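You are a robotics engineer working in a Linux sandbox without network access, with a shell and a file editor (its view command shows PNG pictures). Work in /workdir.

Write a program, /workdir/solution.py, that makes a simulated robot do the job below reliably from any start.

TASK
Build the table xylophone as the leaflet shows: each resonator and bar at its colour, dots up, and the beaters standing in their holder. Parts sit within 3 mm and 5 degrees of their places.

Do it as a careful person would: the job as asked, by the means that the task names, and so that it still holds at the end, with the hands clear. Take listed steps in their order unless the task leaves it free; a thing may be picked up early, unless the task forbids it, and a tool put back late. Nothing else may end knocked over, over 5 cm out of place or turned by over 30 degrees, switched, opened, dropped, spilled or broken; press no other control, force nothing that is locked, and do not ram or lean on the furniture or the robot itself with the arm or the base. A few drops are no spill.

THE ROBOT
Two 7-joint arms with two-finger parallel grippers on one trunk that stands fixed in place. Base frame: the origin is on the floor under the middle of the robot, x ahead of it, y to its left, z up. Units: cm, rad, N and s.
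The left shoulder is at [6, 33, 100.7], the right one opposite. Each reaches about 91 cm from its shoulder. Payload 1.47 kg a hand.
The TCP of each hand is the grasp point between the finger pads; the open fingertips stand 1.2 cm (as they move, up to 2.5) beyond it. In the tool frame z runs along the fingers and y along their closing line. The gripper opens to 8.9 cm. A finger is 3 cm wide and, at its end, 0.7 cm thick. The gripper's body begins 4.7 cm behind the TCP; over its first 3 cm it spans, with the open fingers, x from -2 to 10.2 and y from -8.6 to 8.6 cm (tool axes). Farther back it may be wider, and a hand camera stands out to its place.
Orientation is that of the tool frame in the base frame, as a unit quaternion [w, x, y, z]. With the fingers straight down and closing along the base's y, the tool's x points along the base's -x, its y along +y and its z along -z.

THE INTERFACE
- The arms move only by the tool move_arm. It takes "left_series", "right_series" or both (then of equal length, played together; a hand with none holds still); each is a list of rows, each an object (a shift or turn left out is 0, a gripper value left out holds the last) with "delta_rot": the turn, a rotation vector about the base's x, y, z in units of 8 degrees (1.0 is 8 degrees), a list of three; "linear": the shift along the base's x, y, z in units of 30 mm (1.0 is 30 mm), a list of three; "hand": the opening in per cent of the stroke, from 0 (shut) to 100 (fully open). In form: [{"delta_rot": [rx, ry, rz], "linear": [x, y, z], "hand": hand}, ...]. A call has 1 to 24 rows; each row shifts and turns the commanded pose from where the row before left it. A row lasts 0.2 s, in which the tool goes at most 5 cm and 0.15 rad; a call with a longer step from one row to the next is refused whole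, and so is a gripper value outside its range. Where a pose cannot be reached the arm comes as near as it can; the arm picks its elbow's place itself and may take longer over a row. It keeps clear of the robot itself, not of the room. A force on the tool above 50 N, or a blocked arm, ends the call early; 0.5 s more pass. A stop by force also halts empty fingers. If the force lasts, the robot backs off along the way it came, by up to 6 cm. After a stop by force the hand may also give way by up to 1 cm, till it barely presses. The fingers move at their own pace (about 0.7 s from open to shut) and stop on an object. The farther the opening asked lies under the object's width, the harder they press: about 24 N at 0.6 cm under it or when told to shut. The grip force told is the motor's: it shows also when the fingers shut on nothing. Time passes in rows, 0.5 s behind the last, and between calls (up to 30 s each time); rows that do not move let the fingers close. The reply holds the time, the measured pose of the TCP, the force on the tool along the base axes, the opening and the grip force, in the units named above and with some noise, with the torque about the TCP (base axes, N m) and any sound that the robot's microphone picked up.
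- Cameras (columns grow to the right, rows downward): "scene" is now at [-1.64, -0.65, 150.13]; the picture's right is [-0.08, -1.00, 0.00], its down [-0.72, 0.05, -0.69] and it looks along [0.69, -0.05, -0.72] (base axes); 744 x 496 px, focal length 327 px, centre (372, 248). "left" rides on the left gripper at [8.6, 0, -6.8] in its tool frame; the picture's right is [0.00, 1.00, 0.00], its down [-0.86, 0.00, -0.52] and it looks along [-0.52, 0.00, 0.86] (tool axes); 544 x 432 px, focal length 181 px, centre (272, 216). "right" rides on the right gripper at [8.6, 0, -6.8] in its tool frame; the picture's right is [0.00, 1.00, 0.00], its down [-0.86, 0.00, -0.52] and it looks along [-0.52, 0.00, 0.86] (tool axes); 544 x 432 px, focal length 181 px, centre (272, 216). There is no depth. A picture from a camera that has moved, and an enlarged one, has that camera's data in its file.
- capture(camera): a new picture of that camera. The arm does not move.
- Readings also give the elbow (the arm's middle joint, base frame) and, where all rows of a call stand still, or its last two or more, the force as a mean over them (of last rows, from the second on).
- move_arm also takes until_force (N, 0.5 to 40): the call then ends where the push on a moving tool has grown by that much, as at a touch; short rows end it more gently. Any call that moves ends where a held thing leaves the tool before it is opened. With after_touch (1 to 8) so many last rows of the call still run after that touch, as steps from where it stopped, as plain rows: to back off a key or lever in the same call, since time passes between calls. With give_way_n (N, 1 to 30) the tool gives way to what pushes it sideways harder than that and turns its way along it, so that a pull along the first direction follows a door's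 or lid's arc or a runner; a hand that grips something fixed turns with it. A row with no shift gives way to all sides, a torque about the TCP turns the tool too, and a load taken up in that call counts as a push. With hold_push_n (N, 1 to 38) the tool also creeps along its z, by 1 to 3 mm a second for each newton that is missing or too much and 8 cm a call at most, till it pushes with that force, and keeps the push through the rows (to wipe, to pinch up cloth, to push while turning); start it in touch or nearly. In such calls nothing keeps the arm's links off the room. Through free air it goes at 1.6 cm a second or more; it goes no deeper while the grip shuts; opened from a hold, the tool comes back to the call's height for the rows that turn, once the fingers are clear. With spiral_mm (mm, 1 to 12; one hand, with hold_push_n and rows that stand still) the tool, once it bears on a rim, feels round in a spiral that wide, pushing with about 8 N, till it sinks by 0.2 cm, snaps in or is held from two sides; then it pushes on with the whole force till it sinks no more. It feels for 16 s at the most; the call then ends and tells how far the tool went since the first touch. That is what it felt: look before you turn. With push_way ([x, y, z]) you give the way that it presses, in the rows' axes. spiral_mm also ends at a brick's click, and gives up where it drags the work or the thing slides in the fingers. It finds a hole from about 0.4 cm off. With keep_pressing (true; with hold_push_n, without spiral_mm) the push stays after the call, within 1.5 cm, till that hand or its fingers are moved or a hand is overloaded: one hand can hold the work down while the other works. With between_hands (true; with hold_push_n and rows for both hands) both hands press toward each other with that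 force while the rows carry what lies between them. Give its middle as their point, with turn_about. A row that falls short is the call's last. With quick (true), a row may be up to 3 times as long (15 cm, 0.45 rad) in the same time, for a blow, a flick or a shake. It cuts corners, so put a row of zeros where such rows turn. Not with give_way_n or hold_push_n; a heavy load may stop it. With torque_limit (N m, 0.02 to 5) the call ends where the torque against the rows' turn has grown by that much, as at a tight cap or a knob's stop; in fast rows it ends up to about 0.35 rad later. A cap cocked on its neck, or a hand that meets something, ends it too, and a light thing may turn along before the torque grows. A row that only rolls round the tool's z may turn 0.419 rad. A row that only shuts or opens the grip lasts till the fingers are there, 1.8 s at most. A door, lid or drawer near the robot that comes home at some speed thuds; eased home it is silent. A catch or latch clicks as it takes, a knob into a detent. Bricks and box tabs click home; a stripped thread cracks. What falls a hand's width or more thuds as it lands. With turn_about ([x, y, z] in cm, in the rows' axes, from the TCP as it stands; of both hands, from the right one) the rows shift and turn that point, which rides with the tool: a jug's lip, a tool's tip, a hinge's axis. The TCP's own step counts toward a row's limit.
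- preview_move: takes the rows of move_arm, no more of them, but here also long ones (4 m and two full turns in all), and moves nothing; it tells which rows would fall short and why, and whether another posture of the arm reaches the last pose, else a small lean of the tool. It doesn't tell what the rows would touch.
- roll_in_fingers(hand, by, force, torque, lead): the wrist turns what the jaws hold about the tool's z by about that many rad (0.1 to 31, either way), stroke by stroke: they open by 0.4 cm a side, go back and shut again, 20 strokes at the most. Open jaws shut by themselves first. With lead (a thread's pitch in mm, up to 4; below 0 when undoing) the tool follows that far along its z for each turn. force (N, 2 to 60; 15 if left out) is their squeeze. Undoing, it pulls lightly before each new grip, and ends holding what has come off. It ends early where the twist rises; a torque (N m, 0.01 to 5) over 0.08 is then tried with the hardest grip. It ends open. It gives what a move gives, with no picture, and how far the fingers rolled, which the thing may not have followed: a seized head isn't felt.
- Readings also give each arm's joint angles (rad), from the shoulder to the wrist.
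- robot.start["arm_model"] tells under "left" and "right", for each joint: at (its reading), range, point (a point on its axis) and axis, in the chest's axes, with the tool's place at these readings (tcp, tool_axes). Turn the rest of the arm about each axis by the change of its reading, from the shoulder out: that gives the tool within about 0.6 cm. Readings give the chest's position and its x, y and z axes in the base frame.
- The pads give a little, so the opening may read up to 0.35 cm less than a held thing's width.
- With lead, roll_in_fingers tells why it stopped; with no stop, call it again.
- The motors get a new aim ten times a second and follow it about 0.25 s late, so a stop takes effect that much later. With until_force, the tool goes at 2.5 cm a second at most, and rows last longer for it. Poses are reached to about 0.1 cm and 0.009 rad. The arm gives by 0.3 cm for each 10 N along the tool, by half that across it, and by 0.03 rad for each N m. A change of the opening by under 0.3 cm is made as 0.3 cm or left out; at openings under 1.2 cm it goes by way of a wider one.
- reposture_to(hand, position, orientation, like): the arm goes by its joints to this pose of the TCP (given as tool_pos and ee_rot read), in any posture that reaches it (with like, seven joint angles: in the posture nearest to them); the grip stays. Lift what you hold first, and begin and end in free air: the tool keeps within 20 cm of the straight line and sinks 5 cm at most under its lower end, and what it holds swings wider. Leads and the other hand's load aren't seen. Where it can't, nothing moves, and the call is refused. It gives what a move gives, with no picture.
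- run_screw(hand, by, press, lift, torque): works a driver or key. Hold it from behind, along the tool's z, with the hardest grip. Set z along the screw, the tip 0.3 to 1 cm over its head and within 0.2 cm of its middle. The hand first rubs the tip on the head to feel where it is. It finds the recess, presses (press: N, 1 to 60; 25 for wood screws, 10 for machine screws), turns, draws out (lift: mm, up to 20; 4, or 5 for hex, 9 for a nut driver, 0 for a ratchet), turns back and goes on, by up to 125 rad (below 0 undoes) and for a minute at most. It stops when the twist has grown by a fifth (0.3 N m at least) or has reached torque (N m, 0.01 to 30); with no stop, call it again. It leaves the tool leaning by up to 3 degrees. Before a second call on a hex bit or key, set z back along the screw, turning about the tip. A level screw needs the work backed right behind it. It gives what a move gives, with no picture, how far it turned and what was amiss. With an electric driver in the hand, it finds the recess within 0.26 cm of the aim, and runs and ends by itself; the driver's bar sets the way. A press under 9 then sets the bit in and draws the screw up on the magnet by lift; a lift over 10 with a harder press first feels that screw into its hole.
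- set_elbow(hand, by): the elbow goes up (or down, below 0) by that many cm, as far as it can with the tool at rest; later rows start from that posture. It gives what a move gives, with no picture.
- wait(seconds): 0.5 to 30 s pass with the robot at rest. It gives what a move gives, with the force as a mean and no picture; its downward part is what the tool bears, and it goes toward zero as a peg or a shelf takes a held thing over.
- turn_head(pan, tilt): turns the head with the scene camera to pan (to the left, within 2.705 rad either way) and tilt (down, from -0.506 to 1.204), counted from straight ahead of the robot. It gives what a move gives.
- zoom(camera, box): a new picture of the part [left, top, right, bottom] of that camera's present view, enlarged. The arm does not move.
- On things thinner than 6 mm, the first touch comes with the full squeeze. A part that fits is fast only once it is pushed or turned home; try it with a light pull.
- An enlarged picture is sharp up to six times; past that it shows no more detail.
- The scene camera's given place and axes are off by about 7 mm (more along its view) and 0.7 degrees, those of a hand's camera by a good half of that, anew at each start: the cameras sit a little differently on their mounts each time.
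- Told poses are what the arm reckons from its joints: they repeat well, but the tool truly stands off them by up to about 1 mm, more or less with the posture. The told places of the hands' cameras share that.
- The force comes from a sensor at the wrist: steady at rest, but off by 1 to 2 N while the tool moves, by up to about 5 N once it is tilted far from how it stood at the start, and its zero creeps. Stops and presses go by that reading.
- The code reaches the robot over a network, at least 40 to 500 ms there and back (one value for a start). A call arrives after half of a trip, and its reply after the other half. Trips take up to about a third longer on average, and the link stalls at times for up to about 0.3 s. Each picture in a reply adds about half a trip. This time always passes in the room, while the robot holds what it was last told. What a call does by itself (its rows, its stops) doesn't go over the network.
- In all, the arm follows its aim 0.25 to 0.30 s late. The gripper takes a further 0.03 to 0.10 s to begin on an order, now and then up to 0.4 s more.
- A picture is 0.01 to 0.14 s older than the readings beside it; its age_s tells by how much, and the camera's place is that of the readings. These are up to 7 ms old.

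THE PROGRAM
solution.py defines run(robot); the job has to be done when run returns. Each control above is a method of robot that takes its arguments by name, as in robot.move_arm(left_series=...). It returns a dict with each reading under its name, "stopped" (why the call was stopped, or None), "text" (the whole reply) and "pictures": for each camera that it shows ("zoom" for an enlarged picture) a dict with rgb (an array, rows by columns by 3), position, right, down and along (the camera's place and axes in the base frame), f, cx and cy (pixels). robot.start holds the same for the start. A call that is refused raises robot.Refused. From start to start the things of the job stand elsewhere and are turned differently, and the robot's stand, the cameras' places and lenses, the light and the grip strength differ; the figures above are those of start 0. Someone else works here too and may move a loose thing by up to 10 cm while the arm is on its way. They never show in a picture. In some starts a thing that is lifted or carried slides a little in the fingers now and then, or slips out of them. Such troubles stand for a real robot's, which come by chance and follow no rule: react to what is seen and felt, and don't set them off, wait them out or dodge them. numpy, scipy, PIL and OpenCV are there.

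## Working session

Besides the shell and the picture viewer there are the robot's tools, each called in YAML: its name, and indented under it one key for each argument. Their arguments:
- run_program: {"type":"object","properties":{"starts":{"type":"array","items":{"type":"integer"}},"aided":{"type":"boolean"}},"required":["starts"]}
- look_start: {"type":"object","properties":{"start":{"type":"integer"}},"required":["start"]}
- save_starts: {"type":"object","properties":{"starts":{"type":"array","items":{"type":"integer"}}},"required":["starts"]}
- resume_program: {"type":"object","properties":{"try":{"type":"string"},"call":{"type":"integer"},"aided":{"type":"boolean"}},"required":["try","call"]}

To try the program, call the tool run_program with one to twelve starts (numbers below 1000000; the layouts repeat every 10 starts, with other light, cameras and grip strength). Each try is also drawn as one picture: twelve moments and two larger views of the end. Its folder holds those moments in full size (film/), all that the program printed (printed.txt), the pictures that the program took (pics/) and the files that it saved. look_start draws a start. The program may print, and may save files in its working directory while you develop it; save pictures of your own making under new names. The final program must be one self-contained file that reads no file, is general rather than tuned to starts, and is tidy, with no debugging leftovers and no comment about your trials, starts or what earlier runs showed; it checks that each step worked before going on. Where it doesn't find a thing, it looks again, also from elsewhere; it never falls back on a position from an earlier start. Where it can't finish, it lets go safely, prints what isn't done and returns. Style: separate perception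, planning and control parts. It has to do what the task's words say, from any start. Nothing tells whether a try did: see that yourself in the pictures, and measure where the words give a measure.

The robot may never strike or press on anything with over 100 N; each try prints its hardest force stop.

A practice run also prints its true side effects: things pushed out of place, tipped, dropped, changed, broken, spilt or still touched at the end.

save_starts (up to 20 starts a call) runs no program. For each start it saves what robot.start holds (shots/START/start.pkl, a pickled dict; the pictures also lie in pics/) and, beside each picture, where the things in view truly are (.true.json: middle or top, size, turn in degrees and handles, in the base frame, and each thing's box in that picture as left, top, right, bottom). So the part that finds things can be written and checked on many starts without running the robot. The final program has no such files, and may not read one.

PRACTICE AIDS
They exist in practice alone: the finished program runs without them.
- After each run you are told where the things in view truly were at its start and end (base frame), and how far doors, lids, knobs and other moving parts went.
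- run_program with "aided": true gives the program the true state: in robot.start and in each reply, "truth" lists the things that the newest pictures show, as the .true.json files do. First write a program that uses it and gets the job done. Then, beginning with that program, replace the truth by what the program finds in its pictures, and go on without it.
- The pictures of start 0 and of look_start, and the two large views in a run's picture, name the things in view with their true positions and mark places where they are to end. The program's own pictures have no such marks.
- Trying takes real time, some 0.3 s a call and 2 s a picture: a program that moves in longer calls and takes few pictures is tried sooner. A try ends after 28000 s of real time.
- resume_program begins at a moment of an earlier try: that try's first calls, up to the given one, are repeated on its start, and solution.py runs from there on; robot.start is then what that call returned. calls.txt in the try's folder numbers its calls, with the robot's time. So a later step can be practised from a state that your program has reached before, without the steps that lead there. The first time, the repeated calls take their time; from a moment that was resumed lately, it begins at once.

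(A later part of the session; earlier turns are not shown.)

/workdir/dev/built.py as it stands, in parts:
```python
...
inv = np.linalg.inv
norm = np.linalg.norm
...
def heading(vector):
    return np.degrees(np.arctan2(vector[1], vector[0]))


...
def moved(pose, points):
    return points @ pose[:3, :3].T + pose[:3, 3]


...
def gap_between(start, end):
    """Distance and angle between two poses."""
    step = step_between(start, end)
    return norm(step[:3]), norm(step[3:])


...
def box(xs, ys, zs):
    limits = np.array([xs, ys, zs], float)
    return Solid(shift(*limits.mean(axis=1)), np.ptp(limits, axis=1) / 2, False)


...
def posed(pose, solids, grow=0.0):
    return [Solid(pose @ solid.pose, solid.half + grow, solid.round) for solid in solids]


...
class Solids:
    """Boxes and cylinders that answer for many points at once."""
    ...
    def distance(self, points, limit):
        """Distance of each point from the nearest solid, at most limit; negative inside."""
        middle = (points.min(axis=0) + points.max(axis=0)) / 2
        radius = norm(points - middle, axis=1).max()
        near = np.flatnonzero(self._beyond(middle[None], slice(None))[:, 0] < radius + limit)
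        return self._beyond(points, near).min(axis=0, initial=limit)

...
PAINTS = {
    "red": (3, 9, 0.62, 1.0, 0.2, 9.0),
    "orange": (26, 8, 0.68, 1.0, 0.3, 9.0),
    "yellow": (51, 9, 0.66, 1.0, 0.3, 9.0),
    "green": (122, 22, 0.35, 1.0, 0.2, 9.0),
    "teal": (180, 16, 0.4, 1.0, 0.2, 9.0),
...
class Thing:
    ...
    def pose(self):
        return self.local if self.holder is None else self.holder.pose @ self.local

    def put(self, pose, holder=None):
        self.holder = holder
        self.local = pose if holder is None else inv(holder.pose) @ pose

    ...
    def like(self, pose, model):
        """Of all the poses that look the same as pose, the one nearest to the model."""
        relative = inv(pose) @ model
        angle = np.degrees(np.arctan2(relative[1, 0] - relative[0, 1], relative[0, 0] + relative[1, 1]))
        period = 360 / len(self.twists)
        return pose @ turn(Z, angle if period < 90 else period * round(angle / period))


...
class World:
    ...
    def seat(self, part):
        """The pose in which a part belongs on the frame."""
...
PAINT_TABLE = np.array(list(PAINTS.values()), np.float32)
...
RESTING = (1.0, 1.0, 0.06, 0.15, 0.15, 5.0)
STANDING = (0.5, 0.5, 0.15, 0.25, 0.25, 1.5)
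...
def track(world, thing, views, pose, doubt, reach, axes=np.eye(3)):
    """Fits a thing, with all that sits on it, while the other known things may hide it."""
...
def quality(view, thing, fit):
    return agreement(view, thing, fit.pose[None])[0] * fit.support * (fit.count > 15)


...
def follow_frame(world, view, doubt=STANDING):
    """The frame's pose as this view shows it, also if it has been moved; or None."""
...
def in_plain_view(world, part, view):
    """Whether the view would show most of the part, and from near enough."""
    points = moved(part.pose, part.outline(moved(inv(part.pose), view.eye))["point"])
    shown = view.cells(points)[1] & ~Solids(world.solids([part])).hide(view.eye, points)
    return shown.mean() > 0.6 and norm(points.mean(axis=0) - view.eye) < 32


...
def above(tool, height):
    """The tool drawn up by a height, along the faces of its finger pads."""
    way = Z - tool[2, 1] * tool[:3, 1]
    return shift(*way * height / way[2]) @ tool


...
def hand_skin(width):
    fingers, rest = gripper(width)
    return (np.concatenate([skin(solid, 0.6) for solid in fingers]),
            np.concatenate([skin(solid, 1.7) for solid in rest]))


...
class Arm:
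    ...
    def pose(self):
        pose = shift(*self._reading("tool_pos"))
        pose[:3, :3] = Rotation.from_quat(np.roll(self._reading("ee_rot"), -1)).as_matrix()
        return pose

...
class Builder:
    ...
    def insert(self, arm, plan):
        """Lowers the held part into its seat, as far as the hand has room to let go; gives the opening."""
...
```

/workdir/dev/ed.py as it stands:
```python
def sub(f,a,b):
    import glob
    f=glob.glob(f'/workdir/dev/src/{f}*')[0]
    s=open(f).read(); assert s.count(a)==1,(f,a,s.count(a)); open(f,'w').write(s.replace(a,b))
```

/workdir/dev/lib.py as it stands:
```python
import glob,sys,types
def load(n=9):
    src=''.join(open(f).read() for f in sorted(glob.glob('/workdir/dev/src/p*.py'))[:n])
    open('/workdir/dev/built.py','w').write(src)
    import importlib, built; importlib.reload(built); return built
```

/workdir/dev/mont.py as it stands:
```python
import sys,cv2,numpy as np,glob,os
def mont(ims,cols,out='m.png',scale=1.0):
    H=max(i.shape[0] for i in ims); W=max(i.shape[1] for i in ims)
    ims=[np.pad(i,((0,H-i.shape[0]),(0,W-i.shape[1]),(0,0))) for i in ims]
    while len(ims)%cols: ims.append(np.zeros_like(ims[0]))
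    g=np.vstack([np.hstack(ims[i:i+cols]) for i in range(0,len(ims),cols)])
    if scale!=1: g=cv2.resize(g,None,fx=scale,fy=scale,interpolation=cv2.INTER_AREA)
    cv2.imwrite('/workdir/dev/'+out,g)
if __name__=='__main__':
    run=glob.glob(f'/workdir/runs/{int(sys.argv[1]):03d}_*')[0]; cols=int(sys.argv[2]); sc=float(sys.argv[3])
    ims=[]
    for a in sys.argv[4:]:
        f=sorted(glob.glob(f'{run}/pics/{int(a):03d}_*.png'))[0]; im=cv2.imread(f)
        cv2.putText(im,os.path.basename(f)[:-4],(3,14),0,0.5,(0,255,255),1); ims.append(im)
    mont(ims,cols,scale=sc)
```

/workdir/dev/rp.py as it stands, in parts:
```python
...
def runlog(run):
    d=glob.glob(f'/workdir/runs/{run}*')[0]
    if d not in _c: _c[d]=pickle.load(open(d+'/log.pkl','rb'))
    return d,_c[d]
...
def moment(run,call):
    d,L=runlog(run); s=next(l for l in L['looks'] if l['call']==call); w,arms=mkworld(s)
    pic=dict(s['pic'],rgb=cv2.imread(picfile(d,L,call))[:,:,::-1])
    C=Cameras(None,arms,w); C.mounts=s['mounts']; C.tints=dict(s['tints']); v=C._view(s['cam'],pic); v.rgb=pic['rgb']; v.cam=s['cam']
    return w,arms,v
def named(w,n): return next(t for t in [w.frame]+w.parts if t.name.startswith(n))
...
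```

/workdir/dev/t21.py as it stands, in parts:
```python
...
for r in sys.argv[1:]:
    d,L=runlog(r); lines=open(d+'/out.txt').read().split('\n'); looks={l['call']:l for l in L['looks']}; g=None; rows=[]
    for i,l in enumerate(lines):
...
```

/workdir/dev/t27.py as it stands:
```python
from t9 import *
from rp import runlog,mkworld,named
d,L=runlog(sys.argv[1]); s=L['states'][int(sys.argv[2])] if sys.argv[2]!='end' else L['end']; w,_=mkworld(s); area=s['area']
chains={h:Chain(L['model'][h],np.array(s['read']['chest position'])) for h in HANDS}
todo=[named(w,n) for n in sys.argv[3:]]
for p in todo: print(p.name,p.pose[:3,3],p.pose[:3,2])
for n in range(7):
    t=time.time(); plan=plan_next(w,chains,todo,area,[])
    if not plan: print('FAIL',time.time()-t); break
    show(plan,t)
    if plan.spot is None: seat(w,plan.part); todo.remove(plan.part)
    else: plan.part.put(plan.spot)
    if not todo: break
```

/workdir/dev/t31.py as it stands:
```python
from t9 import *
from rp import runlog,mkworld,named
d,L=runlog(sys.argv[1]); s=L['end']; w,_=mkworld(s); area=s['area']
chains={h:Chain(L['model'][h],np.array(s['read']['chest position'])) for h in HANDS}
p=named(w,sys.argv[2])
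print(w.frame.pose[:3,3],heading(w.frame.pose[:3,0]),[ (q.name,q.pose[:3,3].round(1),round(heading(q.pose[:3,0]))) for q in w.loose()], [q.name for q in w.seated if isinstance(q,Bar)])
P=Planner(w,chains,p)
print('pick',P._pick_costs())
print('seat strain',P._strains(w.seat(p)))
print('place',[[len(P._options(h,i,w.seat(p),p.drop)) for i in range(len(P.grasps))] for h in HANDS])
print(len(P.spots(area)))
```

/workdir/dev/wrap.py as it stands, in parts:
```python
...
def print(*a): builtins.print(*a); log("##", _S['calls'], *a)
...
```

```bash
cd /workdir/dev; cat >> t31.py <<'E'
import built
print([q.name for q in w.seated])
for i in (0,1,2,5):
    g=P.grasps[i]; tool=w.seat(p)@g.pose
    for h in (0.1,0.4):
        T=above(tool,h); f,r=hand_skin(round(g.openings[-1],1))
        out=[]
        for q in [w.frame]+w.parts:
            if q is p: continue
            S=Solids(posed(q.pose,q.solids)); a,b=S.distance(moved(T,f),2.5).min(),S.distance(moved(T,r),3).min()
            if a<0.1 or b<0.4: out.append((q.name,round(a,2),round(b,2)))
            if hasattr(q,'keep_out'):
                S=Solids(posed(q.pose,q.keep_out)); a,b=S.distance(moved(T,f),2.5).min(),S.distance(moved(T,r),3).min()
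                if a<0.1 or b<0.4: out.append(('ko '+q.name,round(a,2),round(b,2)))
        print(i,h,g.openings,out)
for b in w.bars: 
    if b in w.seated: print(b.name,(inv(w.seat(b))@b.pose)[:3,3],heading((inv(w.seat(b))@b.pose)[:3,0]))
E
export OMP_NUM_THREADS=1; python3 t31.py 020_start28 "purple b" | tail -n 16; python3 t31.py 020_start29 "teal b" | tail -n 16
```

```text
['red resonator', 'orange resonator', 'yellow resonator', 'green resonator', 'teal resonator', 'blue resonator', 'purple resonator', 'pink resonator', 'pin rail 1', 'pin rail 2', 'red bar', 'orange bar', 'yellow bar', 'green bar', 'teal bar', 'blue bar', 'pink bar']
0 0.1 [4.5, 4.0, 3.6] [('blue bar', np.float64(-0.06), np.float64(1.36))]
0 0.4 [4.5, 4.0, 3.6] [('blue bar', np.float64(-0.06), np.float64(1.66))]
1 0.1 [4.5, 4.0, 3.6] [('blue bar', np.float64(-0.06), np.float64(1.36))]
1 0.4 [4.5, 4.0, 3.6] [('blue bar', np.float64(-0.06), np.float64(1.66))]
2 0.1 [4.5, 4.0, 3.6] [('blue bar', np.float64(-0.06), np.float64(1.36))]
2 0.4 [4.5, 4.0, 3.6] [('blue bar', np.float64(-0.06), np.float64(1.66))]
5 0.1 [4.5, 4.0, 3.6] [('blue bar', np.float64(-0.06), np.float64(1.03))]
5 0.4 [4.5, 4.0, 3.6] [('blue bar', np.float64(-0.06), np.float64(1.33))]
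red bar [-0.04  0.02  0.08] 0.3051035030811617
orange bar [0.04 0.   0.05] 0.03801066802243522
yellow bar [-0.09 -0.01  0.07] -0.003392909298175885
green bar [-0.01  0.02  0.04] 0.06856965286075101
teal bar [ 0.02 -0.05  0.02] -0.11389550588695657
blue bar [ 0.04 -0.15  0.  ] 0.09452668630358887
pink bar [-0.09 -0.04 -0.03] -0.09950497390983291
['red resonator', 'orange resonator', 'yellow resonator', 'green resonator', 'teal resonator', 'blue resonator', 'purple resonator', 'pink resonator', 'pin rail 1', 'pin rail 2', 'red bar', 'orange bar', 'yellow bar', 'green bar', 'blue bar', 'pink bar', 'purple bar']
0 0.1 [4.5, 4.0, 3.6] [('green bar', np.float64(-0.03), np.float64(1.31))]
0 0.4 [4.5, 4.0, 3.6] [('green bar', np.float64(-0.03), np.float64(1.61))]
1 0.1 [4.5, 4.0, 3.6] [('green bar', np.float64(-0.03), np.float64(1.31))]
1 0.4 [4.5, 4.0, 3.6] [('green bar', np.float64(-0.03), np.float64(1.61))]
2 0.1 [4.5, 4.0, 3.6] [('green bar', np.float64(-0.03), np.float64(1.31))]
2 0.4 [4.5, 4.0, 3.6] [('green bar', np.float64(-0.03), np.float64(1.61))]
5 0.1 [4.5, 4.0, 3.6] [('green bar', np.float64(-0.03), np.float64(0.98)), ('blue bar', np.float64(0.06), np.float64(1.01))]
5 0.4 [4.5, 4.0, 3.6] [('green bar', np.float64(-0.03), np.float64(1.28))]
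red bar [0.04 0.06 0.04] -0.16583386942589978
orange bar [ 0.08 -0.03  0.05] -0.036702561674791946
yellow bar [ 0.07 -0.02  0.04] -0.40813930917306784
green bar [ 0.04 -0.13  0.05] -0.017841544259214172
blue bar [-0.05 -0.04  0.02] -0.23619997792288885
purple bar [ 0.   -0.03  0.01] 0.41728333667314843
pink bar [-0.04  0.03  0.01] -0.13647568982637207
```

```bash
cd /workdir/dev; cp -r src src_v3; python3 - <<'E'
from ed import sub
sub('p2','''        """What the hands keep clear of; or, looking ahead, what they will once all bars are on."""
        table = box((45, 115), (-150, 150), (self.table_height - 4, self.table_height))
        solids = self.solids([*but, *self.bars * ahead]) + posed(self.frame.pose, self.frame.leaflet_space) + [table]
        for bar in self.bars:
            if ahead or bar in self.seated:
                solids += posed(self.seat(bar), bar.keep_out + bar.solids * ahead)
        return Solids(solids)
''','''        """What the hands keep clear of; or, looking ahead, what they will once all bars are on.

        Seated bars count as centred on their pins, since they give way that far.
        """
        table = box((45, 115), (-150, 150), (self.table_height - 4, self.table_height))
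        bars = [bar for bar in self.bars if ahead or bar in self.seated]
        solids = self.solids([*but, *bars]) + posed(self.frame.pose, self.frame.leaflet_space) + [table]
        return Solids(solids + [solid for bar in bars for solid in posed(self.seat(bar), bar.solids + bar.keep_out)])
''')
E
export OMP_NUM_THREADS=1; python3 t27.py 020_start28 end "purple b"; python3 t27.py 020_start29 end "teal b"; cat src/p3*
```

```text
purple bar [71.87 46.47 75.48] [0. 0. 1.]
  purple bar      l  c0.8/0.0 pick az3 p56 r0 o4.5 place az1 p56 r0 lift16 0.4s
teal bar [ 73.66 -48.28  75.33] [ 0. -0.  1.]
  teal bar        r  c0.6/0.0 pick az8 p56 r-0 o4.5 place az9 p56 r0 lift16 0.2s

# ======================================================================================
# Perception
# ======================================================================================

PAINT_TABLE = np.array(list(PAINTS.values()), np.float32)
DARK = PAINT_NAMES.index("dark")
# Edges of these paints often stand before the same paint, so they aren't missed.
FAINT = [PAINT_NAMES.index(paint) for paint in ("grey", "wood", "rosewood")]


def likeness(colours, paint):
    """From 0 to 1: how well balanced colours (rows, columns, 3) match a paint, or one per row."""
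    hue, saturation, value = cv2.split(cv2.cvtColor(colours, cv2.COLOR_RGB2HSV))
    middle, spread, dullest, richest, darkest, brightest = PAINT_TABLE[np.atleast_1d(paint)].T[:, :, None]
    off_hue = np.abs((hue - middle + 180) % 360 - 180)
    return (np.clip(2.4 - 1.4 * off_hue / spread, 0, 1)
            * np.clip(1 + np.minimum(saturation - dullest, richest - saturation) / 0.12, 0, 1)
            * np.clip(1 + np.minimum(value - darkest, brightest - value) / 0.2, 0, 1))


class View:
    """One picture with its camera's pose, corrected by the error of the camera's mount."""

    def __init__(self, picture, mount, blockers=()):
        axes = np.c_[picture["right"], picture["down"], picture["along"]]
        self.told = shift(*picture["position"])
        self.told[:3, :3] = Rotation.from_matrix(axes).as_matrix()
        self.pose = self.told @ mount
        self.focal, self.centre = picture["f"], np.array([picture["cx"], picture["cy"]]) - 0.5
        self.image = cv2.GaussianBlur(picture["rgb"].astype(np.float32), (0, 0), 0.7)
        self.size = np.array(self.image.shape[1::-1])
        self.blockers, self.maps = list(blockers), {}
        self.covered = self._mask(self.blockers)

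    @property
    def eye(self):
        return self.pose[:3, 3]

    def project(self, points):
        """Pixels and depths of points."""
        local = (points - self.eye) @ self.pose[:3, :3]
        depth = np.maximum(local[..., 2], 1e-3)
        return self.focal * local[..., :2] / depth[..., None] + self.centre, depth

    def on_plane(self, pixels, height):
        rays = np.c_[(pixels - self.centre) / self.focal, np.ones(len(pixels))] @ self.pose[:3, :3].T
        rays = rays[rays[:, 2] < -0.05]
        return self.eye + rays * ((height - self.eye[2]) / rays[:, 2:])

    def _mask(self, solids):
        mask = np.zeros(self.image.shape[:2], np.uint8)
        for solid in solids:
            pixels, depth = self.project(skin(solid, 3.0))
            if (depth > 0.5).sum() > 2:
                cv2.fillConvexPoly(mask, cv2.convexHull(np.rint(pixels[depth > 0.5]).astype(np.int32)), 1)
        return mask > 0

    def cells(self, points):
        """Index of the pixel of each point, and whether that pixel shows the room."""
        pixels = np.rint(np.clip(self.project(points)[0], -1, 1e4)).astype(int)
        inside = ((pixels >= 0) & (pixels < self.size)).all(axis=-1)
        index = np.where(inside, pixels[..., 1] * self.size[0] + pixels[..., 0], 0)
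        return index, inside & ~self.covered.ravel()[index]

    def balance(self, table_height, tint):
        """Makes the bare table white, and gives its colour; of a known tint only the brightness may change."""
        index, shown = self.cells(lattice(np.arange(52, 90), np.arange(-56, 57), table_height))
        colours = self.image.reshape(-1, 3)[index[shown]]
        if tint is None:
            grey = colours[colours.min(axis=1) > np.maximum(0.68 * colours.max(axis=1), 35)]
            colour = np.median(grey if len(grey) else self.image.reshape(-1, 3), axis=0)
        else:
            ratios = colours / tint
            gains = ratios[(np.ptp(ratios, axis=1) < 0.1 * ratios[:, 1]) & (ratios[:, 1] > 0.45), 1]
            colour = tint * (np.median(gains) if len(gains) > 150 else 1)
        self.image /= colour.astype(np.float32)
        return colour

    def paint_map(self, paint):
        if paint not in self.maps:
            self.maps[paint] = likeness(self.image, PAINT_NAMES.index(paint))
        return self.maps[paint]


def agreement(view, thing, poses):
    """For each pose: from 0 to 1, how well the view shows the thing's patches there."""
    axes, origins = poses[:, :3, :3].transpose(0, 2, 1), poses[:, None, :3, 3]
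    logs, weights = 0.0, 0.0
    for patch in thing.patches:
        points = patch.points @ axes + origins
        index, shown = view.cells(points)
        facing = np.ones_like(shown)
        if patch.normals is not None:
            normals = np.broadcast_to(patch.normals, patch.points.shape) @ axes
            facing = (normals * unit(view.eye - points)).sum(axis=2) > 0.25
        match = view.paint_map(patch.paint).ravel()[index]
        match = np.where(shown, match if patch.present else 1 - match, 0.55)
        weight = np.minimum(facing.sum(axis=1) / 2, 1)
        logs += weight * np.log(0.03 + (match * facing).sum(axis=1) / np.maximum(facing.sum(axis=1), 1))
        weights += weight
    return np.exp(logs / np.maximum(weights, 1e-6)) * (weights > 0)


def guesses(view, thing, rest, height, region, count=3):
    """The best few distinct poses in which the thing rests at a height with its key on its paint."""
    key, paint = thing.key
    pixels = np.argwhere((view.paint_map(paint) > 0.6) & ~view.covered)[:, ::-1]
    spots = view.on_plane(pixels, height + moved(rest, key)[2])
    cells, hits = np.unique(np.rint(spots[region(spots)] / 0.4), axis=0, return_counts=True)
    spots = 0.4 * cells[np.argsort(-hits)[:600]]
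    radius = max(norm(moved(rest, patch.points - key)[:, :2], axis=1).max() for patch in thing.patches)
    turns = np.array([turn(Z, yaw) for yaw in np.linspace(0, 360, int(12 * radius), endpoint=False)])
    turned = turns @ shift(*-moved(rest, key)) @ rest
    turned[:, 2, 3] = height + rest[2, 3]
    scored = []
    for first in range(0, len(spots), 100):
        poses = np.repeat(turned[None], len(spots[first:first + 100]), axis=0)
        poses[:, :, :2, 3] += spots[first:first + 100, None, :2]
        scores = agreement(view, thing, poses.reshape(-1, 4, 4)).reshape(len(poses), -1)
        scored += [(row.max(), options[row.argmax()]) for row, options in zip(scores, poses)]
    found = []
    for score, pose in sorted(scored, key=lambda guess: -guess[0]):
        if score > 0.5 and len(found) < count and all(gap_between(pose, other)[0] > 1.2 for _, other in found):
            found.append((score, pose))
    return found


Marks = namedtuple("Marks", "view points pixels normals sought")


def find_marks(view, outline, pose, blockers, reach):
    """Looks up to reach cm to each side of an outline for the edges of its paints."""
    world = moved_edges(pose, outline)
    pixels, depth = view.project(world["point"])
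    along, inward = (100 * (view.project(world["point"] + 0.01 * world[field])[0] - pixels) for field in ("along", "inward"))
    normals = unit(along[:, ::-1] * (1, -1))
    breadth = (normals * inward).sum(axis=1)
    normals *= -np.sign(breadth[:, None])
    keep = (depth > 2) & (np.abs(breadth) > 1.6) & ((pixels > 4) & (pixels < view.size - 5)).all(axis=1)
    if blockers:
        keep[keep] = ~Solids(blockers).hide(view.eye, world["point"][keep])
    outline, pixels, depth, normals = outline[keep], pixels[keep], depth[keep], normals[keep]
    if not keep.any():
        return Marks(view, outline["point"], pixels, normals, 0)
    span = np.clip(reach * view.focal / depth, 1.5, 45)[:, None]
    offsets = np.arange(-2 * int(span.max()) - 8, 2 * int(span.max()) + 9) / 2
    across = (pixels[:, None] + offsets[:, None] * normals[:, None]).astype(np.float32)
    colours = cv2.remap(view.image, across, None, cv2.INTER_LINEAR, borderMode=cv2.BORDER_REPLICATE)
    match, light = likeness(colours, outline["paint"]), colours.max(axis=2) + 0.03
    drop = match[:, :-8] - match[:, 8:]
    drop = np.where(outline["paint"][:, None] == DARK, 1.4 * (0.9 - light[:, :-8] / light[:, 8:]), drop)
    slope = norm(colours[:, 5:-3] - colours[:, 3:-5], axis=2)
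    offsets = offsets[4:-4]
    peak = (slope >= np.roll(slope, 1, axis=1)) & (slope >= np.roll(slope, -1, axis=1)) & (np.abs(offsets) <= span)
    merit = peak * np.sqrt(slope) * (drop > 0.3) * drop * (1 - 0.4 * (offsets / span) ** 2)
    rows, best = np.arange(len(merit)), merit[:, 1:-1].argmax(axis=1) + 1
    before, top, after = (slope[rows, best + i] for i in (-1, 0, 1))
    offset = offsets[best] + 0.25 * (before - after) / np.minimum(before - 2 * top + after, -1e-6)
    good = merit[rows, best] > 0.05
    return Marks(view, outline["point"][good], (pixels + offset[:, None] * normals)[good], normals[good],
                 int((good | ~np.isin(outline["paint"], FAINT)).sum()))


def misfit(marks, pose):
    """How far each mark lies off the outline (cm), its noise, and its change with a nudge."""
    view, points = marks.view, moved(pose, marks.points)
    pixels, depth = view.project(points)
    errors = ((marks.pixels - pixels) * marks.normals).sum(axis=1) * depth / view.focal
    slant = ((pixels - view.centre) * marks.normals).sum(axis=1) / view.focal
    gradient = np.c_[marks.normals, -slant] @ view.pose[:3, :3].T
    change = np.c_[gradient, np.radians(np.cross(points - pose[:3, 3], gradient))]
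    return errors, np.hypot(0.025, 0.4 * depth / view.focal), change


Fit = namedtuple("Fit", "pose support count marks")


def fit_outline(views, outline_for, pose, doubt, solids_for, reach, axes=np.eye(3)):
    """Fits a pose to the edges in the views.

    doubt is the spread of the given pose: shifts along and turns about the given axes.
    support tells which share of the outline that should be in sight was found in its place.
    """
    prior = np.kron(np.eye(2), axes.T) / np.asarray(doubt, float)[:, None]
    guess = pose
    for scope in np.geomspace(reach, 0.1, 3 + int(reach > 0.4) + int(reach > 0.9)):
        marks = [find_marks(view, outline_for(moved(inv(pose), view.eye)), pose,
                            solids_for(pose, view), scope) for view in views]
        for _ in range(4):
            errors, noise, change = map(np.concatenate, zip(*[misfit(m, pose) for m in marks]))
            weights = 1 / (2 * noise * np.hypot(1, errors / np.hypot(noise, scope / 4)))
            system = np.r_[change * weights[:, None], prior]
            wanted = np.r_[errors * weights, prior @ step_between(pose, guess)]
            pose = nudged(pose, np.linalg.lstsq(system, wanted, rcond=None)[0])
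    count = int((np.abs(errors) < 2 * noise).sum())
    return Fit(pose, count / max(sum(m.sought for m in marks), 1), count, marks)


def calibrate(sightings, frame_pose, frame_doubt):
    """One camera's mount error and the frame's pose, from marks on the frame and the fingers.

    Each sighting is marks with the pose of what they lie on, or with None for the frame.
    """
    doubt = np.r_[[0.5] * 6, frame_doubt]

    def errors(values):
        found = [values / doubt]
        for marks, pose in sightings:
            marks.view.pose = marks.view.told @ nudged(np.eye(4), values[:6])
            error, noise, _ = misfit(marks, nudged(frame_pose, values[6:]) if pose is None else pose)
            found.append(np.arctan(error / noise / 3))
        return np.concatenate(found)

    values = least_squares(errors, np.zeros(12), x_scale=doubt).x
    return nudged(np.eye(4), values[:6]), nudged(frame_pose, values[6:])


# Doubts: of a part on the table, of the frame, and of the frame as an uncalibrated camera sees it.
RESTING = (1.0, 1.0, 0.06, 0.15, 0.15, 5.0)
STANDING = (0.5, 0.5, 0.15, 0.25, 0.25, 1.5)
UNCALIBRATED = (2.0, 2.0, 2.0, 0.6, 0.6, 3.0)


def track(world, thing, views, pose, doubt, reach, axes=np.eye(3)):
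    """Fits a thing, with all that sits on it, while the other known things may hide it."""
    members = {thing: np.eye(4), **{part: part.local for part in world.parts if part.holder is thing}}
    others = world.solids(members, -0.04)
    own = [solid for member, local in members.items() for solid in posed(local, member.solids, -0.04)]

    def outline_for(eye):
        return np.concatenate([moved_edges(local, member.outline(moved(inv(local), eye))) for member, local in members.items()])

    return fit_outline(views, outline_for, pose, doubt, lambda at, view: others + posed(at, own) + view.blockers, reach, axes)


def frame_marks(world, view, pose):
    return track(world, world.frame, [view], pose, [1.0] * 6, 0.35).marks[0]


def finger_marks(view, tool, width):
    outline = finger_outline(width)
    return fit_outline([view], lambda eye: outline, tool, [0.5] * 6, lambda pose, view: [], 1.0).marks[0]


def quality(view, thing, fit):
    return agreement(view, thing, fit.pose[None])[0] * fit.support * (fit.count > 15)


def around(pose, radius):
    return lambda spots: norm(spots[:, :2] - pose[:2, 3], axis=1) < radius


def within_reach(spots):
    return (spots[:, 0] > 45) & (spots[:, 0] < 105) & (np.abs(spots[:, 1]) < 66)


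def search(world, thing, views, heights, region, doubt=RESTING):
    """The pose in which the views show the thing resting at one of the heights; or None."""
    twins = [solid for part in world.parts if part is not thing and part.local is not None and part.kind == thing.kind
             for solid in posed(part.pose, part.solids)]

    def free(spots):
        return region(spots) & (Solids(twins).distance(spots, 2) > 1 if twins and len(spots) else True)

    found = []
    for view, rest in product(views, thing.rests):
        options = [guess for height in heights for guess in guesses(view, thing, rest, height, free)]
        for _, pose in sorted(options, key=lambda guess: -guess[0])[:3]:
            fit = track(world, thing, [view], pose, doubt, 0.7)
            if quality(view, thing, fit) > 0.45:
                found.append((quality(view, thing, fit) * np.sqrt(fit.count), fit.pose))
    return max(found, key=lambda option: option[0], default=(0, None))[1]


def frame_guesses(world, view, last):
    """Poses to try for a frame that isn't at its last pose: beside it, or where its dots or bars are."""
    frame, height = world.frame, world.table_height
    poses = [shift(*offset) @ last for offset in lattice((0, -2.5, 2.5), (0, -2.5, 2.5), 0)]
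    poses += [pose for _, pose in guesses(view, frame, frame.rests[0], height, around(last, 18))]
    for bar in [bar for bar in world.bars if bar in world.seated][-3:]:
        for _, pose in guesses(view, bar, bar.rests[0], height + frame.HEIGHT + Rail.FELT, around(bar.pose, 14), 1):
            poses += [pose @ turn(Z, yaw) @ inv(bar.local) for yaw in (0, 180)]
    return poses


def follow_frame(world, view, doubt=STANDING):
    """The frame's pose as this view shows it, also if it has been moved; or None."""
    frame = world.frame
    last = levelled(frame.pose)
    last[2, 3] = world.table_height + frame.HEIGHT
    best = track(world, frame, [view], last, doubt, 0.5)
    if best.support < 0.55 or doubt is UNCALIBRATED:
        wide = np.maximum(doubt, (2, 2, 0, 0, 0, 4))
        fits = [track(world, frame, [view], pose, wide, 1.5) for pose in frame_guesses(world, view, last)]
        best = max([best] + fits, key=lambda fit: fit.support * fit.count)
    return best.pose if best.support > 0.4 and best.count > 60 else None


def follow_loose(world, part, view):
    """The pose of a loose part as this view shows it, also if it has been moved; or None."""
    fit = track(world, part, [view], part.pose, RESTING, 0.6)
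    if quality(view, part, fit) > 0.45:
        return fit.pose
    return search(world, part, [view], [world.table_height], around(part.pose, 14))


def in_plain_view(world, part, view):
    """Whether the view would show most of the part, and from near enough."""
    points = moved(part.pose, part.outline(moved(inv(part.pose), view.eye))["point"])
    shown = view.cells(points)[1] & ~Solids(world.solids([part])).hide(view.eye, points)
    return shown.mean() > 0.6 and norm(points.mean(axis=0) - view.eye) < 32


def follow_held(world, part, views, gripped):
    """The pose of a part in the fingers, in which it may have slid from the gripped pose; or None."""
    axes, doubt = gripped[:3, :3], np.array(part.held_doubt)
    fit = track(world, part, views, gripped, doubt, 0.4, axes)
    if fit.marks[0].sought < 20:
        return gripped
    if fit.support < 0.6:
        starts = [gripped @ shift(x, 0, z) @ turn(Y, tilt * doubt[4]) for x, z, tilt in product((-0.6, 0, 0.6), (0, -0.6), (-4, 0, 4))]
        fits = [track(world, part, views, pose, doubt * (2, 1, 2, 1, 3, 1), 0.6, axes) for pose in starts]
        best = max(fits, key=lambda other: other.count * other.support)
        fit = best if best.support > fit.support + 0.15 else fit
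    return fit.pose if fit.support > 0.4 and fit.count > 15 else None


def follow_hole(world, beater, view):
    """The frame's pose, level and at its own height, shifted so that the beater's hole is where the view shows it."""
    frame, hole = world.frame, world.frame.HOLDER_HOLE * (world.side_for(beater), 1, 1)
    spot, = view.on_plane(view.project(moved(frame.pose, hole[None]))[0], world.table_height + frame.HEIGHT + hole[2])
    stick = posed(beater.pose, beater.solids, 0.1)
    fit = fit_outline([view], lambda eye: ring_edges(eye, np.zeros(3), 0.5, "dark", 40), shift(*spot),
                      (0.5, 0.5, 1e-3, 1e-3, 1e-3, 1e-3), lambda pose, view: stick, 0.5)
    found = fit.pose if fit.support > 0.4 and fit.count > 10 else shift(*spot)
    return found @ turn(Z, heading(frame.pose[:3, 0])) @ shift(*-hole)


def by_touch(part, pose, eye, height):
    """A held part's pose, moved along the line of sight so that its end is at a height that it touched."""
    end, = moved(pose, part.mating_points())
    ray, error = unit(end - eye), height - end[2]
    return shift(*ray * error / ray[2]) @ pose if abs(error) < 0.8 else pose


def astray_pose(world, part, view):
    """The pose of a part that hangs or leans somewhere above its seat; or None."""
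    seat = world.seat(part)
    starts = [raised(seat, share * part.entry) @ turn(axis, 8) for share in (0.4, 1) for axis in (0 * X, X, -X, Y, -Y)]
    fits = [track(world, part, [view], pose, (1, 1, 1, 8, 8, 8), 1.0) for pose in starts]
    best = max(fits, key=lambda fit: fit.support * fit.count)
    return best.pose if best.support > 0.7 and best.count > 40 else None


def seated_pose(world, part, view):
    """The part's pose if the view shows it in its seat, else None."""
    seat = world.seat(part)
    fit = track(world, part, [view], seat, part.seated_doubt, 0.4)
    distance, angle = gap_between(part.like(fit.pose, seat), seat)
    return fit.pose if fit.support > 0.5 and fit.count > 15 and distance < part.seated_gap and angle < 3.5 else None
```

```bash
cd /workdir/dev; cat rp.py wrap.py sv.py t28.py; ls /workdir/runs
```

```text
import lib; B=lib.load(); from built import *
import pickle,glob,sys,time,viz
from mont import mont
np.set_printoptions(precision=2,suppress=True,linewidth=200)
class FA:
    def __init__(s,read,hand):
        s.hand=hand; s.pose=shift(*read[hand+'_tool_pos']); s.pose[:3,:3]=Rotation.from_quat(np.roll(read[hand+'_ee_rot'],-1)).as_matrix(); s.width=read[hand+'_width']
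_c={}
def runlog(run):
    d=glob.glob(f'/workdir/runs/{run}*')[0]
    if d not in _c: _c[d]=pickle.load(open(d+'/log.pkl','rb'))
    return d,_c[d]
def mkworld(s):
    w=World(); arms={h:FA(s['read'],h) for h in HANDS}; w.table_height=s['h']
    for t,(l,h) in zip([w.frame]+w.parts,s['things']): t.local=l; t.holder=None if h is None else w.frame if h=='frame' else arms[h]
    w.seated.update({w.parts[i]:x for i,x in s['seated'].items()}); return w,arms
def picfile(d,L,call):
    f=sorted(glob.glob(f'{d}/pics/*.png'),key=lambda p:int(p.split('/')[-1].split('_')[0]))
    i=[l['call'] for l in L['looks']].index(call); p=f[i-len(L['looks'])]
    import json; j=json.load(open(p[:-3]+'json')); assert np.allclose(j['position'],L['looks'][i]['pic']['position'],atol=.02),(len(f),len(L['looks']))
    return p
def moment(run,call):
    d,L=runlog(run); s=next(l for l in L['looks'] if l['call']==call); w,arms=mkworld(s)
    pic=dict(s['pic'],rgb=cv2.imread(picfile(d,L,call))[:,:,::-1])
    C=Cameras(None,arms,w); C.mounts=s['mounts']; C.tints=dict(s['tints']); v=C._view(s['cam'],pic); v.rgb=pic['rgb']; v.cam=s['cam']
    return w,arms,v
def named(w,n): return next(t for t in [w.frame]+w.parts if t.name.startswith(n))
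def overlay(v,things=(),fits=(),S=2,crop=None):
    im=cv2.resize(v.rgb[:,:,::-1],None,fx=S,fy=S,interpolation=cv2.INTER_CUBIC)
    for t,p in things:
        viz.dots(im,v.project(moved(p,t.outline(moved(inv(p),v.eye))['point']))[0],(255,255,0),0.7,S)
    viz.draw(B,v,fits,S,im)
    return im if crop is None else im[int(crop[1]*S):int(crop[3]*S),int(crop[0]*S):int(crop[2]*S)]
if __name__=='__main__':
    # rp.py RUN COLS SCALE crop|- calls...
    crop=None if sys.argv[4]=='-' else list(map(int,sys.argv[4].split(','))); ims=[]
    for c in sys.argv[5:]:
        w,a,v=moment(sys.argv[1],int(c)); im=overlay(v,[(t,t.pose) for t in w.parts if t.local is not None and t.holder in a.values()],S=float(sys.argv[3]),crop=crop).copy()
        cv2.putText(im,c,(3,14),0,0.5,(0,255,255),1); ims.append(im)
    mont(ims,int(sys.argv[2]))


# ---------------- development wrapper ----------------
import builtins, pickle, time, traceback, os, sys
np.set_printoptions(precision=2, suppress=True, linewidth=200)
_LOG = open("out.txt", "w"); _S = dict(calls=0, b=None, looks=[], t0=time.process_time())
def log(*a): builtins.print(*a, file=_LOG, flush=True)
def print(*a): builtins.print(*a); log("##", _S['calls'], *a)
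def desc(T): return f"{T[:3,3]} az{heading(T[:3,2]):.1f} p{np.degrees(np.arccos(-T[2,2])):.1f} r{np.degrees(np.arcsin(T[2,1])):.1f}"
def snapshot():
    b = _S['b']; w = b.world
    nm = lambda h: None if h is None else 'frame' if h is w.frame else h.hand
    return dict(h=w.table_height, things=[(t.local, nm(t.holder)) for t in [w.frame] + w.parts], seated={w.parts.index(p): s for p, s in w.seated.items()},
                mounts=dict(b.cameras.mounts), tints=dict(b.cameras.tints), area=b.area, parked={h: a.parked for h, a in b.arms.items()},
                read={k: v for k, v in b.link.readings.items() if k not in ('pictures', 'text', 'truth')}, call=_S['calls'])
_call = Link.call
def call(self, control, **k):
    _S['calls'] += 1
    try: r = _call(self, control, **k)
    except Setback as e: _S['calls'] -= 1; log('   REFUSED', e); raise
    if control not in ('capture', 'zoom', 'turn_head'):
        h = k.get('hand') or ('left' if 'left_series' in k else 'right'); a = _S['b'].arms[h]
        log(f"{_S['calls']:4d} t{r['time_s']:.0f} {control[:4]} {h[0]} n{len(k.get(h+'_series',[]))} {desc(a.pose)} w{a.width} F{r[h+'_contact_force']}", 'G' if 'until_force' in k else '', (r['stopped'] or '')[:150], ' '.join(l for l in r['text'].split('\n') if 'sound' in l.lower())[:150])
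    return r
Link.call = call
_view = Cameras._view
def view_(self, camera, picture):
    v = _view(self, camera, picture); s = snapshot(); s['cam'] = camera; s['pic'] = {k: x for k, x in picture.items() if k != 'rgb'}; _S['looks'].append(s)
    log(f"{_S['calls']:4d} look {camera}"); return v
Cameras._view = view_
_track = track
def track(world, thing, views, pose, doubt, reach, axes=np.eye(3)):
    f = _track(world, thing, views, pose, doubt, reach, axes); fn = sys._getframe(1).f_code.co_name
    if fn in ('follow_held','follow_frame') and reach >= 0.6 or fn not in ('follow_frame', 'follow_held', 'seated_pose', 'follow_loose'): return f
    if fn in ('follow_frame', 'follow_held', 'seated_pose') or fn == 'follow_loose' and (thing is _S.get('part') or f.support < 0.6):
        log(f"       {fn} {thing.name} {step_between(pose, thing.like(f.pose, pose) if thing is not world.frame else f.pose)} s{f.support:.2f} n{f.count}")
    return f
_fh = follow_held
def follow_held(world, part, view, gripped):
    p = _fh(world, part, view, gripped)
    if p is None or gap_between(p, gripped)[0] > 0.2 or gap_between(p, gripped)[1] > 2: log("       SLID", None if p is None else step_between(np.eye(4), inv(gripped) @ p))
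    return p
_co = Builder.carry_out
def co(self, plan):
    _S['part'] = plan.part
    log(f"== {_S['calls']} cpu{time.process_time()-_S['t0']:.0f} {plan.part.name} {plan.hand} c{plan.cost:.1f}/{plan.grasp.cost:.1f} {'STAGE' if plan.spot is not None else ''} pick {desc(plan.carry[0])} o{plan.opening} place {desc(plan.carry[-1])}")
    _S.setdefault('states', {})[_S['calls']] = snapshot()
    return _co(self, plan)
Builder.carry_out = co
_init = Builder.__init__
def init(self, robot):
    if RESUME: robot.start.setdefault('arm_model', RESUME['model']); [robot.start.setdefault(k, v) for k, v in RESUME['read'].items()]
    _init(self, robot); _S['b'] = self
    if RESUME:
        s = RESUME; w = self.world; _S['calls'] = s['call']
        def bearings():
            w.table_height = s['h']
            for t, (l, h) in zip([w.frame] + w.parts, s['things']): t.local = l; t.holder = None if h is None else w.frame if h == 'frame' else self.arms[h]
            w.seated.update({w.parts[i]: x for i, x in s['seated'].items()}); self.cameras.mounts = s['mounts']; self.cameras.tints = s['tints']; self.area = s['area']
            for h, a in self.arms.items(): a.parked = s['parked'][h]
        self.get_ready = bearings
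Builder.__init__ = init
_run = run
def run(robot):
    try: _run(robot)
    except Exception: print(traceback.format_exc())
    log('cpu', round(time.process_time() - _S['t0']), 'calls', _S['calls'])
    pickle.dump(dict(looks=_S['looks'], states=_S.get('states'), end=snapshot(), model=robot.start['arm_model']), open('log.pkl', 'wb'))
# survey regression on logged runs: sv.py RUN...
from rp import *
import re
for r in sys.argv[1:]:
    d,L=runlog(r); cs=[l['call'] for l in L['looks'] if l['cam']=='scene' and l['pic']['f']>500 and not np.allclose(l['mounts']['scene'],np.eye(4))][:3]
    V=[moment(r,c)[2] for c in cs]; w=moment(r,cs[0])[0]; t=time.time(); o=[]
    for p in w.lost():
        pose=search(w,p,V,[w.table_height],within_reach)
        if pose is None: o.append(p.name+' LOST'); continue
        w.note(p,pose); q=max(quality(v,p,track(w,p,[v],pose,RESTING,.5)) for v in V)
        if q<0.7 or isinstance(p,Beater): o.append(f"{p.name} {q:.2f} {pose[:2,3]} {heading(pose[:3,2]):.0f}")
    print(r,round(time.time()-t),o)
from rp import *
ims=[]
for c in (65,67,88):
    w,a,v=moment('020_start25',c); p=w.resonators[1]; w.frame.put(follow_frame(w,v)); seat=w.seat(p); f=track(w,p,[v],seat,p.seated_doubt,0.4)
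    px=v.project(seat[:3,3])[0].astype(int); crop=(px[0]-40,px[1]-35,px[0]+40,px[1]+35)
    ims.append(overlay(v,[],[f],S=5,crop=crop))
    pts=moved(f.pose,1.5*spokes(8)); idx,_=v.cells(pts); print(cv2.cvtColor(v.image.reshape(-1,3)[idx][None],cv2.COLOR_RGB2HSV)[0].T)
    pts=moved(f.pose,2.6*spokes(8)-1.4*Z); idx,_=v.cells(pts); print(cv2.cvtColor(v.image.reshape(-1,3)[idx][None],cv2.COLOR_RGB2HSV)[0].T)
mont(ims,3)
002_start1
003_start0
004_start0
005_start0
006_start0
007_start0
008_start0
009_start0
010_start10
010_start11
010_start12
010_start13
010_start14
010_start15
010_start16
010_start17
010_start18
010_start19
011_start0
012_start0
013_start0
014_start0
015_start0
016_start21
016_start22
016_start23
016_start24
016_start25
016_start26
017_start25
018_start21
018_start23
018_start24
018_start25
018_start26
018_start27
019_start23
020_start25
020_start27
020_start28
020_start29
```

```bash
cd /workdir/dev; cat > t32.py <<'E'
# paint regression: supports under two paint tables
from rp import *
import built, collections, random
OLD=dict(PAINTS); NEW=dict(PAINTS)
NEW.update({"orange":(24,6,0.76,1.0,0.3,9.0),"yellow":(48,7,0.74,1.0,0.3,9.0),"wood":(37,7,0.28,0.62,0.55,9.0),"rosewood":(22,8,0.3,0.65,0.2,1.1)})
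R=collections.defaultdict(list)
def measure(w,a,v):
    out={}; f=track(w,w.frame,[v],w.frame.pose,STANDING,0.5); out['frame']=(f.support,f.count)
    if f.support>0.5: w.frame.put(f.pose)
    for p in w.parts:
        if p.local is None: continue
        k=type(p).__name__+(' '+p.colour if getattr(p,'colour','') in ('orange','yellow','red') else '')
        if p.holder is a.get(v.cam):
            f=track(w,p,[v],p.pose,np.array(p.held_doubt),0.4,p.pose[:3,:3]); out['held '+k]=(f.support,f.count)
        elif p.holder is None and p not in w.seated and gap_between(p.pose,p.like(w.seat(p),p.pose))[0]<0.01 if not isinstance(p,Bar) or len(w.seated)>=10 else False:
            f=track(w,p,[v],w.seat(p),p.seated_doubt,0.4); out['seat '+k]=(f.support,f.count)
        elif p.holder is None and v.cam!='scene' and in_plain_view(w,p,v) and norm(p.pose[:3,3]-v.eye)<22:
            f=track(w,p,[v],p.pose,RESTING,0.6); out['loose '+k]=(quality(v,p,f),f.count)
    return out
for r in sys.argv[2:]:
    d,L=runlog(r); txt=open(d+'/out.txt').read().split('\n')
    seats={int(l.split()[0]) for i,l in enumerate(txt[:-2]) if ' look ' in l and any('seated_pose' in x for x in txt[i+1:i+3])}
    for l in L['looks'][8:]:
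        if l['cam']=='scene' or l['call'] not in seats and l['call']%3: continue
        res=[]
        for P in (OLD,NEW):
            built.PAINT_TABLE[:]=np.array(list(P.values()),np.float32)
            w,a,v=moment(r,l['call']); res.append(measure(w,a,v))
        for k in res[0]:
            if k in res[1]: R[k].append((res[0][k][0],res[1][k][0],res[0][k][1],res[1][k][1],r,l['call']))
pickle.dump(dict(R),open(f't32_{sys.argv[1]}.pkl','wb'))
E
export OMP_NUM_THREADS=1; time (python3 t32.py a 016_start21 016_start22 016_start24 018_start23 018_start26 010_start12 010_start15 & python3 t32.py b 020_start25 020_start27 020_start28 020_start29 010_start10 010_start17 010_start19; wait); cat > t33.py <<'E'
import pickle,numpy as np,collections
R=collections.defaultdict(list)
for n in 'ab':
    for k,v in pickle.load(open(f't32_{n}.pkl','rb')).items(): R[k]+=v
for k in sorted(R):
    a=np.array([x[:4] for x in R[k]],float); print(f"{k:24s} n{len(a):4d} old",np.percentile(a[:,0],[2,10,50]).round(2),'new',np.percentile(a[:,1],[2,10,50]).round(2),'cnt',np.median(a[:,2]),np.median(a[:,3]))
E
python3 t33.py
```

```text
Traceback (most recent call last):
  File "/workdir/dev/t32.py", line 23, in <module>
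    for l in L['looks'][8:]:
             ~^^^^^^^^^
TypeError: list indices must be integers or slices, not str
Traceback (most recent call last):
  File "/workdir/dev/t32.py", line 23, in <module>
    for l in L['looks'][8:]:
             ~^^^^^^^^^
TypeError: list indices must be integers or slices, not str

real	2m0.887s
user	2m55.962s
sys	0m7.412s
Traceback (most recent call last):
  File "/workdir/dev/t33.py", line 4, in <module>
    for k,v in pickle.load(open(f't32_{n}.pkl','rb')).items(): R[k]+=v
                           ~~~~^^^^^^^^^^^^^^^^^^^^^
FileNotFoundError: [Errno 2] No such file or directory: 't32_a.pkl'
```

```bash
cd /workdir/dev; export OMP_NUM_THREADS=1; time (python3 t32.py a 016_start21 016_start22 016_start24 016_start26 018_start23 018_start26 & python3 t32.py b 020_start25 020_start27 020_start28 020_start29 018_start21 018_start24; wait); python3 t33.py
```

```text
frame                    n 585 old [0.   0.63 0.74] new [0.   0.62 0.75] cnt 292.0 289.0
held Bar                 n  28 old [0.77 0.8  0.84] new [0.74 0.81 0.85] cnt 98.5 111.0
held Bar orange          n   3 old [0.67 0.71 0.9 ] new [0.82 0.83 0.92] cnt 109.0 124.0
held Bar red             n  13 old [0.84 0.87 0.97] new [0.85 0.89 0.94] cnt 103.0 118.0
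held Bar yellow          n  11 old [0.84 0.88 0.91] new [0.85 0.89 0.91] cnt 106.0 117.0
held Beater              n 161 old [0.89 0.93 0.97] new [0.91 0.94 0.97] cnt 76.0 76.0
held Rail                n  16 old [0.58 0.64 0.72] new [0.59 0.65 0.73] cnt 139.0 140.0
held Resonator           n  35 old [0.61 0.68 0.8 ] new [0.61 0.68 0.8 ] cnt 71.0 71.0
held Resonator orange    n   6 old [0.72 0.76 0.84] new [0.83 0.85 0.88] cnt 75.0 77.5
held Resonator red       n   6 old [0.93 0.94 0.96] new [0.93 0.94 0.96] cnt 81.5 81.5
held Resonator yellow    n   7 old [0.79 0.8  0.89] new [0.77 0.82 0.88] cnt 84.0 84.0
loose Bar                n  65 old [0.85 0.88 0.93] new [0.85 0.89 0.94] cnt 139.0 152.0
loose Bar orange         n  12 old [0.68 0.69 0.76] new [0.82 0.84 0.9 ] cnt 130.5 166.0
loose Bar red            n  12 old [0.82 0.84 0.92] new [0.8  0.84 0.91] cnt 126.0 157.0
loose Bar yellow         n  20 old [0.84 0.86 0.94] new [0.85 0.87 0.93] cnt 176.5 176.5
loose Beater             n  23 old [0.39 0.43 0.78] new [0.39 0.45 0.78] cnt 90.0 90.0
loose Rail               n  22 old [0.48 0.55 0.66] new [0.52 0.56 0.67] cnt 130.5 130.5
loose Resonator          n  72 old [0.71 0.81 0.96] new [0.71 0.81 0.96] cnt 98.0 98.0
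loose Resonator orange   n  14 old [0.43 0.67 0.73] new [0.74 0.8  0.85] cnt 76.0 87.0
loose Resonator red      n  19 old [0.93 0.95 0.99] new [0.93 0.95 0.99] cnt 99.0 99.0
loose Resonator yellow   n  13 old [0.76 0.78 0.87] new [0.49 0.8  0.88] cnt 93.0 90.0
seat Bar                 n   2 old [0.92 0.92 0.93] new [0.92 0.93 0.94] cnt 122.5 140.5
seat Bar red             n   1 old [0.9 0.9 0.9] new [0.89 0.89 0.89] cnt 121.0 156.0
seat Rail                n   1 old [0.84 0.84 0.84] new [0.83 0.83 0.83] cnt 150.0 148.0
seat Resonator           n   2 old [0.87 0.88 0.92] new [0.88 0.89 0.92] cnt 92.5 93.0
real	2m10.409s
user	3m57.761s
sys	0m10.144s
```

```bash
cd /workdir/dev; python3 - <<'E'
import pickle,numpy as np,collections
R=collections.defaultdict(list)
for n in 'ab':
    for k,v in pickle.load(open(f't32_{n}.pkl','rb')).items(): R[k]+=v
for k in R:
    for x in R[k]:
        if x[1]<x[0]-0.07: print(k,np.round(x[:4],2),x[4:])
E
python3 - <<'E'
import sys; sys.path.insert(0,'/workdir/dev')
from ed import sub
sub('p2','''    "orange": (26, 8, 0.68, 1.0, 0.3, 9.0),
    "yellow": (51, 9, 0.66, 1.0, 0.3, 9.0),''','''    "orange": (24, 6, 0.76, 1.0, 0.3, 9.0),
    "yellow": (49, 8, 0.7, 1.0, 0.3, 9.0),''')
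sub('p2','''    "wood": (41, 8, 0.28, 0.62, 0.55, 9.0),
    "rosewood": (22, 11, 0.3, 0.65, 0.2, 1.1),''','''    "wood": (38, 7, 0.28, 0.62, 0.55, 9.0),
    "rosewood": (22, 8, 0.3, 0.65, 0.2, 1.1),''')
E
cat > t34.py <<'E'
# seat supports as logged vs. now
from rp import *
import re,collections
R=collections.defaultdict(list)
for r in sys.argv[1:]:
    d,L=runlog(r); txt=open(d+'/out.txt').read().split('\n'); c=None
    for l in txt:
        if ' look ' in l: c=int(l.split()[0])
        m=re.match(r'\s+seated_pose (.*?) \[.* s([\d.]+) n',l)
        if m:
            w,a,v=moment(r,c); p=named(w,m[1]); f=follow_frame(w,v)
            if f is None: print('noframe',r,c); continue
            w.frame.put(f); f=track(w,p,[v],w.seat(p),p.seated_doubt,0.4); R[m[1]+' '+('S' if v.cam=='scene' else 'h')].append((float(m[2]),round(f.support,2)))
for k in sorted(R): a=np.array(R[k]); print(f'{k:20s}',len(a),np.sort(a[:,0])[:3],np.sort(a[:,1])[:3],np.median(a,axis=0))
E
export OMP_NUM_THREADS=1; python3 t34.py 020_start25 020_start27 020_start28 020_start29 018_start21 018_start23 018_start24 018_start26 016_start22 > o1.txt & python3 sv.py 016_start21 016_start22 016_start23 016_start24 016_start26 018_start25 020_start25 020_start27 020_start28 020_start29 > o2.txt; wait; cat o1.txt o2.txt
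```

```text
frame [ 1.    0.85 12.   11.  ] ('018_start23', 438)
frame [  0.66   0.58 196.   144.  ] ('018_start23', 555)
frame [ 1.   0.9 16.  19. ] ('018_start23', 735)
frame [  0.74   0.62 172.   138.  ] ('018_start23', 963)
frame [ 0.92  0.81 12.   17.  ] ('018_start23', 1125)
frame [  0.62   0.51 166.   130.  ] ('018_start23', 1404)
frame [ 1.    0.92  8.   12.  ] ('018_start26', 663)
frame [  0.65   0.57 221.   181.  ] ('018_start24', 507)
frame [  0.69   0.61 252.   193.  ] ('018_start24', 549)
loose Resonator yellow [  1.02   0.4  101.    53.  ] ('018_start23', 111)
beater 1 S           1 [0.96] [0.96] [0.96 0.96]
beater 1 h           5 [0.78 0.95 0.95] [0.79 0.93 0.94] [0.95 0.94]
beater 2 S           1 [0.99] [0.99] [0.99 0.99]
beater 2 h           6 [0.76 0.89 0.94] [0.8  0.92 0.94] [0.95 0.95]
blue bar S           1 [0.91] [0.91] [0.91 0.91]
blue bar h           8 [0.88 0.9  0.92] [0.9  0.91 0.92] [0.93 0.93]
blue resonator h     8 [0.96 0.96 0.96] [0.96 0.96 0.96] [0.97 0.97]
green bar S          1 [0.9] [0.9] [0.9 0.9]
green bar h          8 [0.85 0.91 0.92] [0.87 0.91 0.92] [0.94 0.94]
green resonator h    9 [0.85 0.89 0.94] [0.85 0.9  0.92] [0.96 0.95]
orange bar S         1 [0.88] [0.93] [0.88 0.93]
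orange bar h         8 [0.65 0.69 0.72] [0.84 0.85 0.88] [0.74 0.9 ]
orange resonator h   12 [0.35 0.39 0.43] [0.5  0.67 0.7 ] [0.71 0.83]
pin rail 1 h         8 [0.63 0.66 0.67] [0.62 0.66 0.67] [0.7  0.71]
pin rail 2 h         8 [0.57 0.57 0.66] [0.57 0.58 0.68] [0.73 0.74]
pink bar S           1 [0.83] [0.84] [0.83 0.84]
pink bar h           8 [0.88 0.9  0.93] [0.89 0.9  0.93] [0.94 0.94]
pink resonator h     8 [0.66 0.7  0.86] [0.68 0.69 0.84] [0.9 0.9]
purple bar S         1 [0.91] [0.93] [0.91 0.93]
purple bar h         7 [0.89 0.91 0.93] [0.9  0.91 0.92] [0.93 0.94]
purple resonator h   8 [0.9  0.91 0.93] [0.9  0.91 0.93] [0.94 0.94]
red bar S            1 [0.89] [0.91] [0.89 0.91]
red bar h            8 [0.83 0.85 0.85] [0.81 0.86 0.88] [0.86 0.89]
red resonator h      9 [0.94 0.95 0.97] [0.94 0.95 0.97] [0.97 0.97]
teal bar S           1 [0.92] [0.92] [0.92 0.92]
teal bar h           7 [0.87 0.91 0.93] [0.88 0.91 0.92] [0.94 0.93]
teal resonator h     8 [0.92 0.95 0.97] [0.93 0.95 0.97] [0.97 0.97]
yellow bar S         1 [0.89] [0.89] [0.89 0.89]
yellow bar h         8 [0.89 0.89 0.9 ] [0.89 0.89 0.91] [0.94 0.94]
yellow resonator h   9 [0.77 0.78 0.8 ] [0.71 0.77 0.78] [0.85 0.82]Traceback (most recent call last):
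  File "/workdir/dev/sv.py", line 6, in <module>
    V=[moment(r,c)[2] for c in cs]; w=moment(r,cs[0])[0]; t=time.time(); o=[]
                                               ~~^^^
IndexError: list index out of range
```

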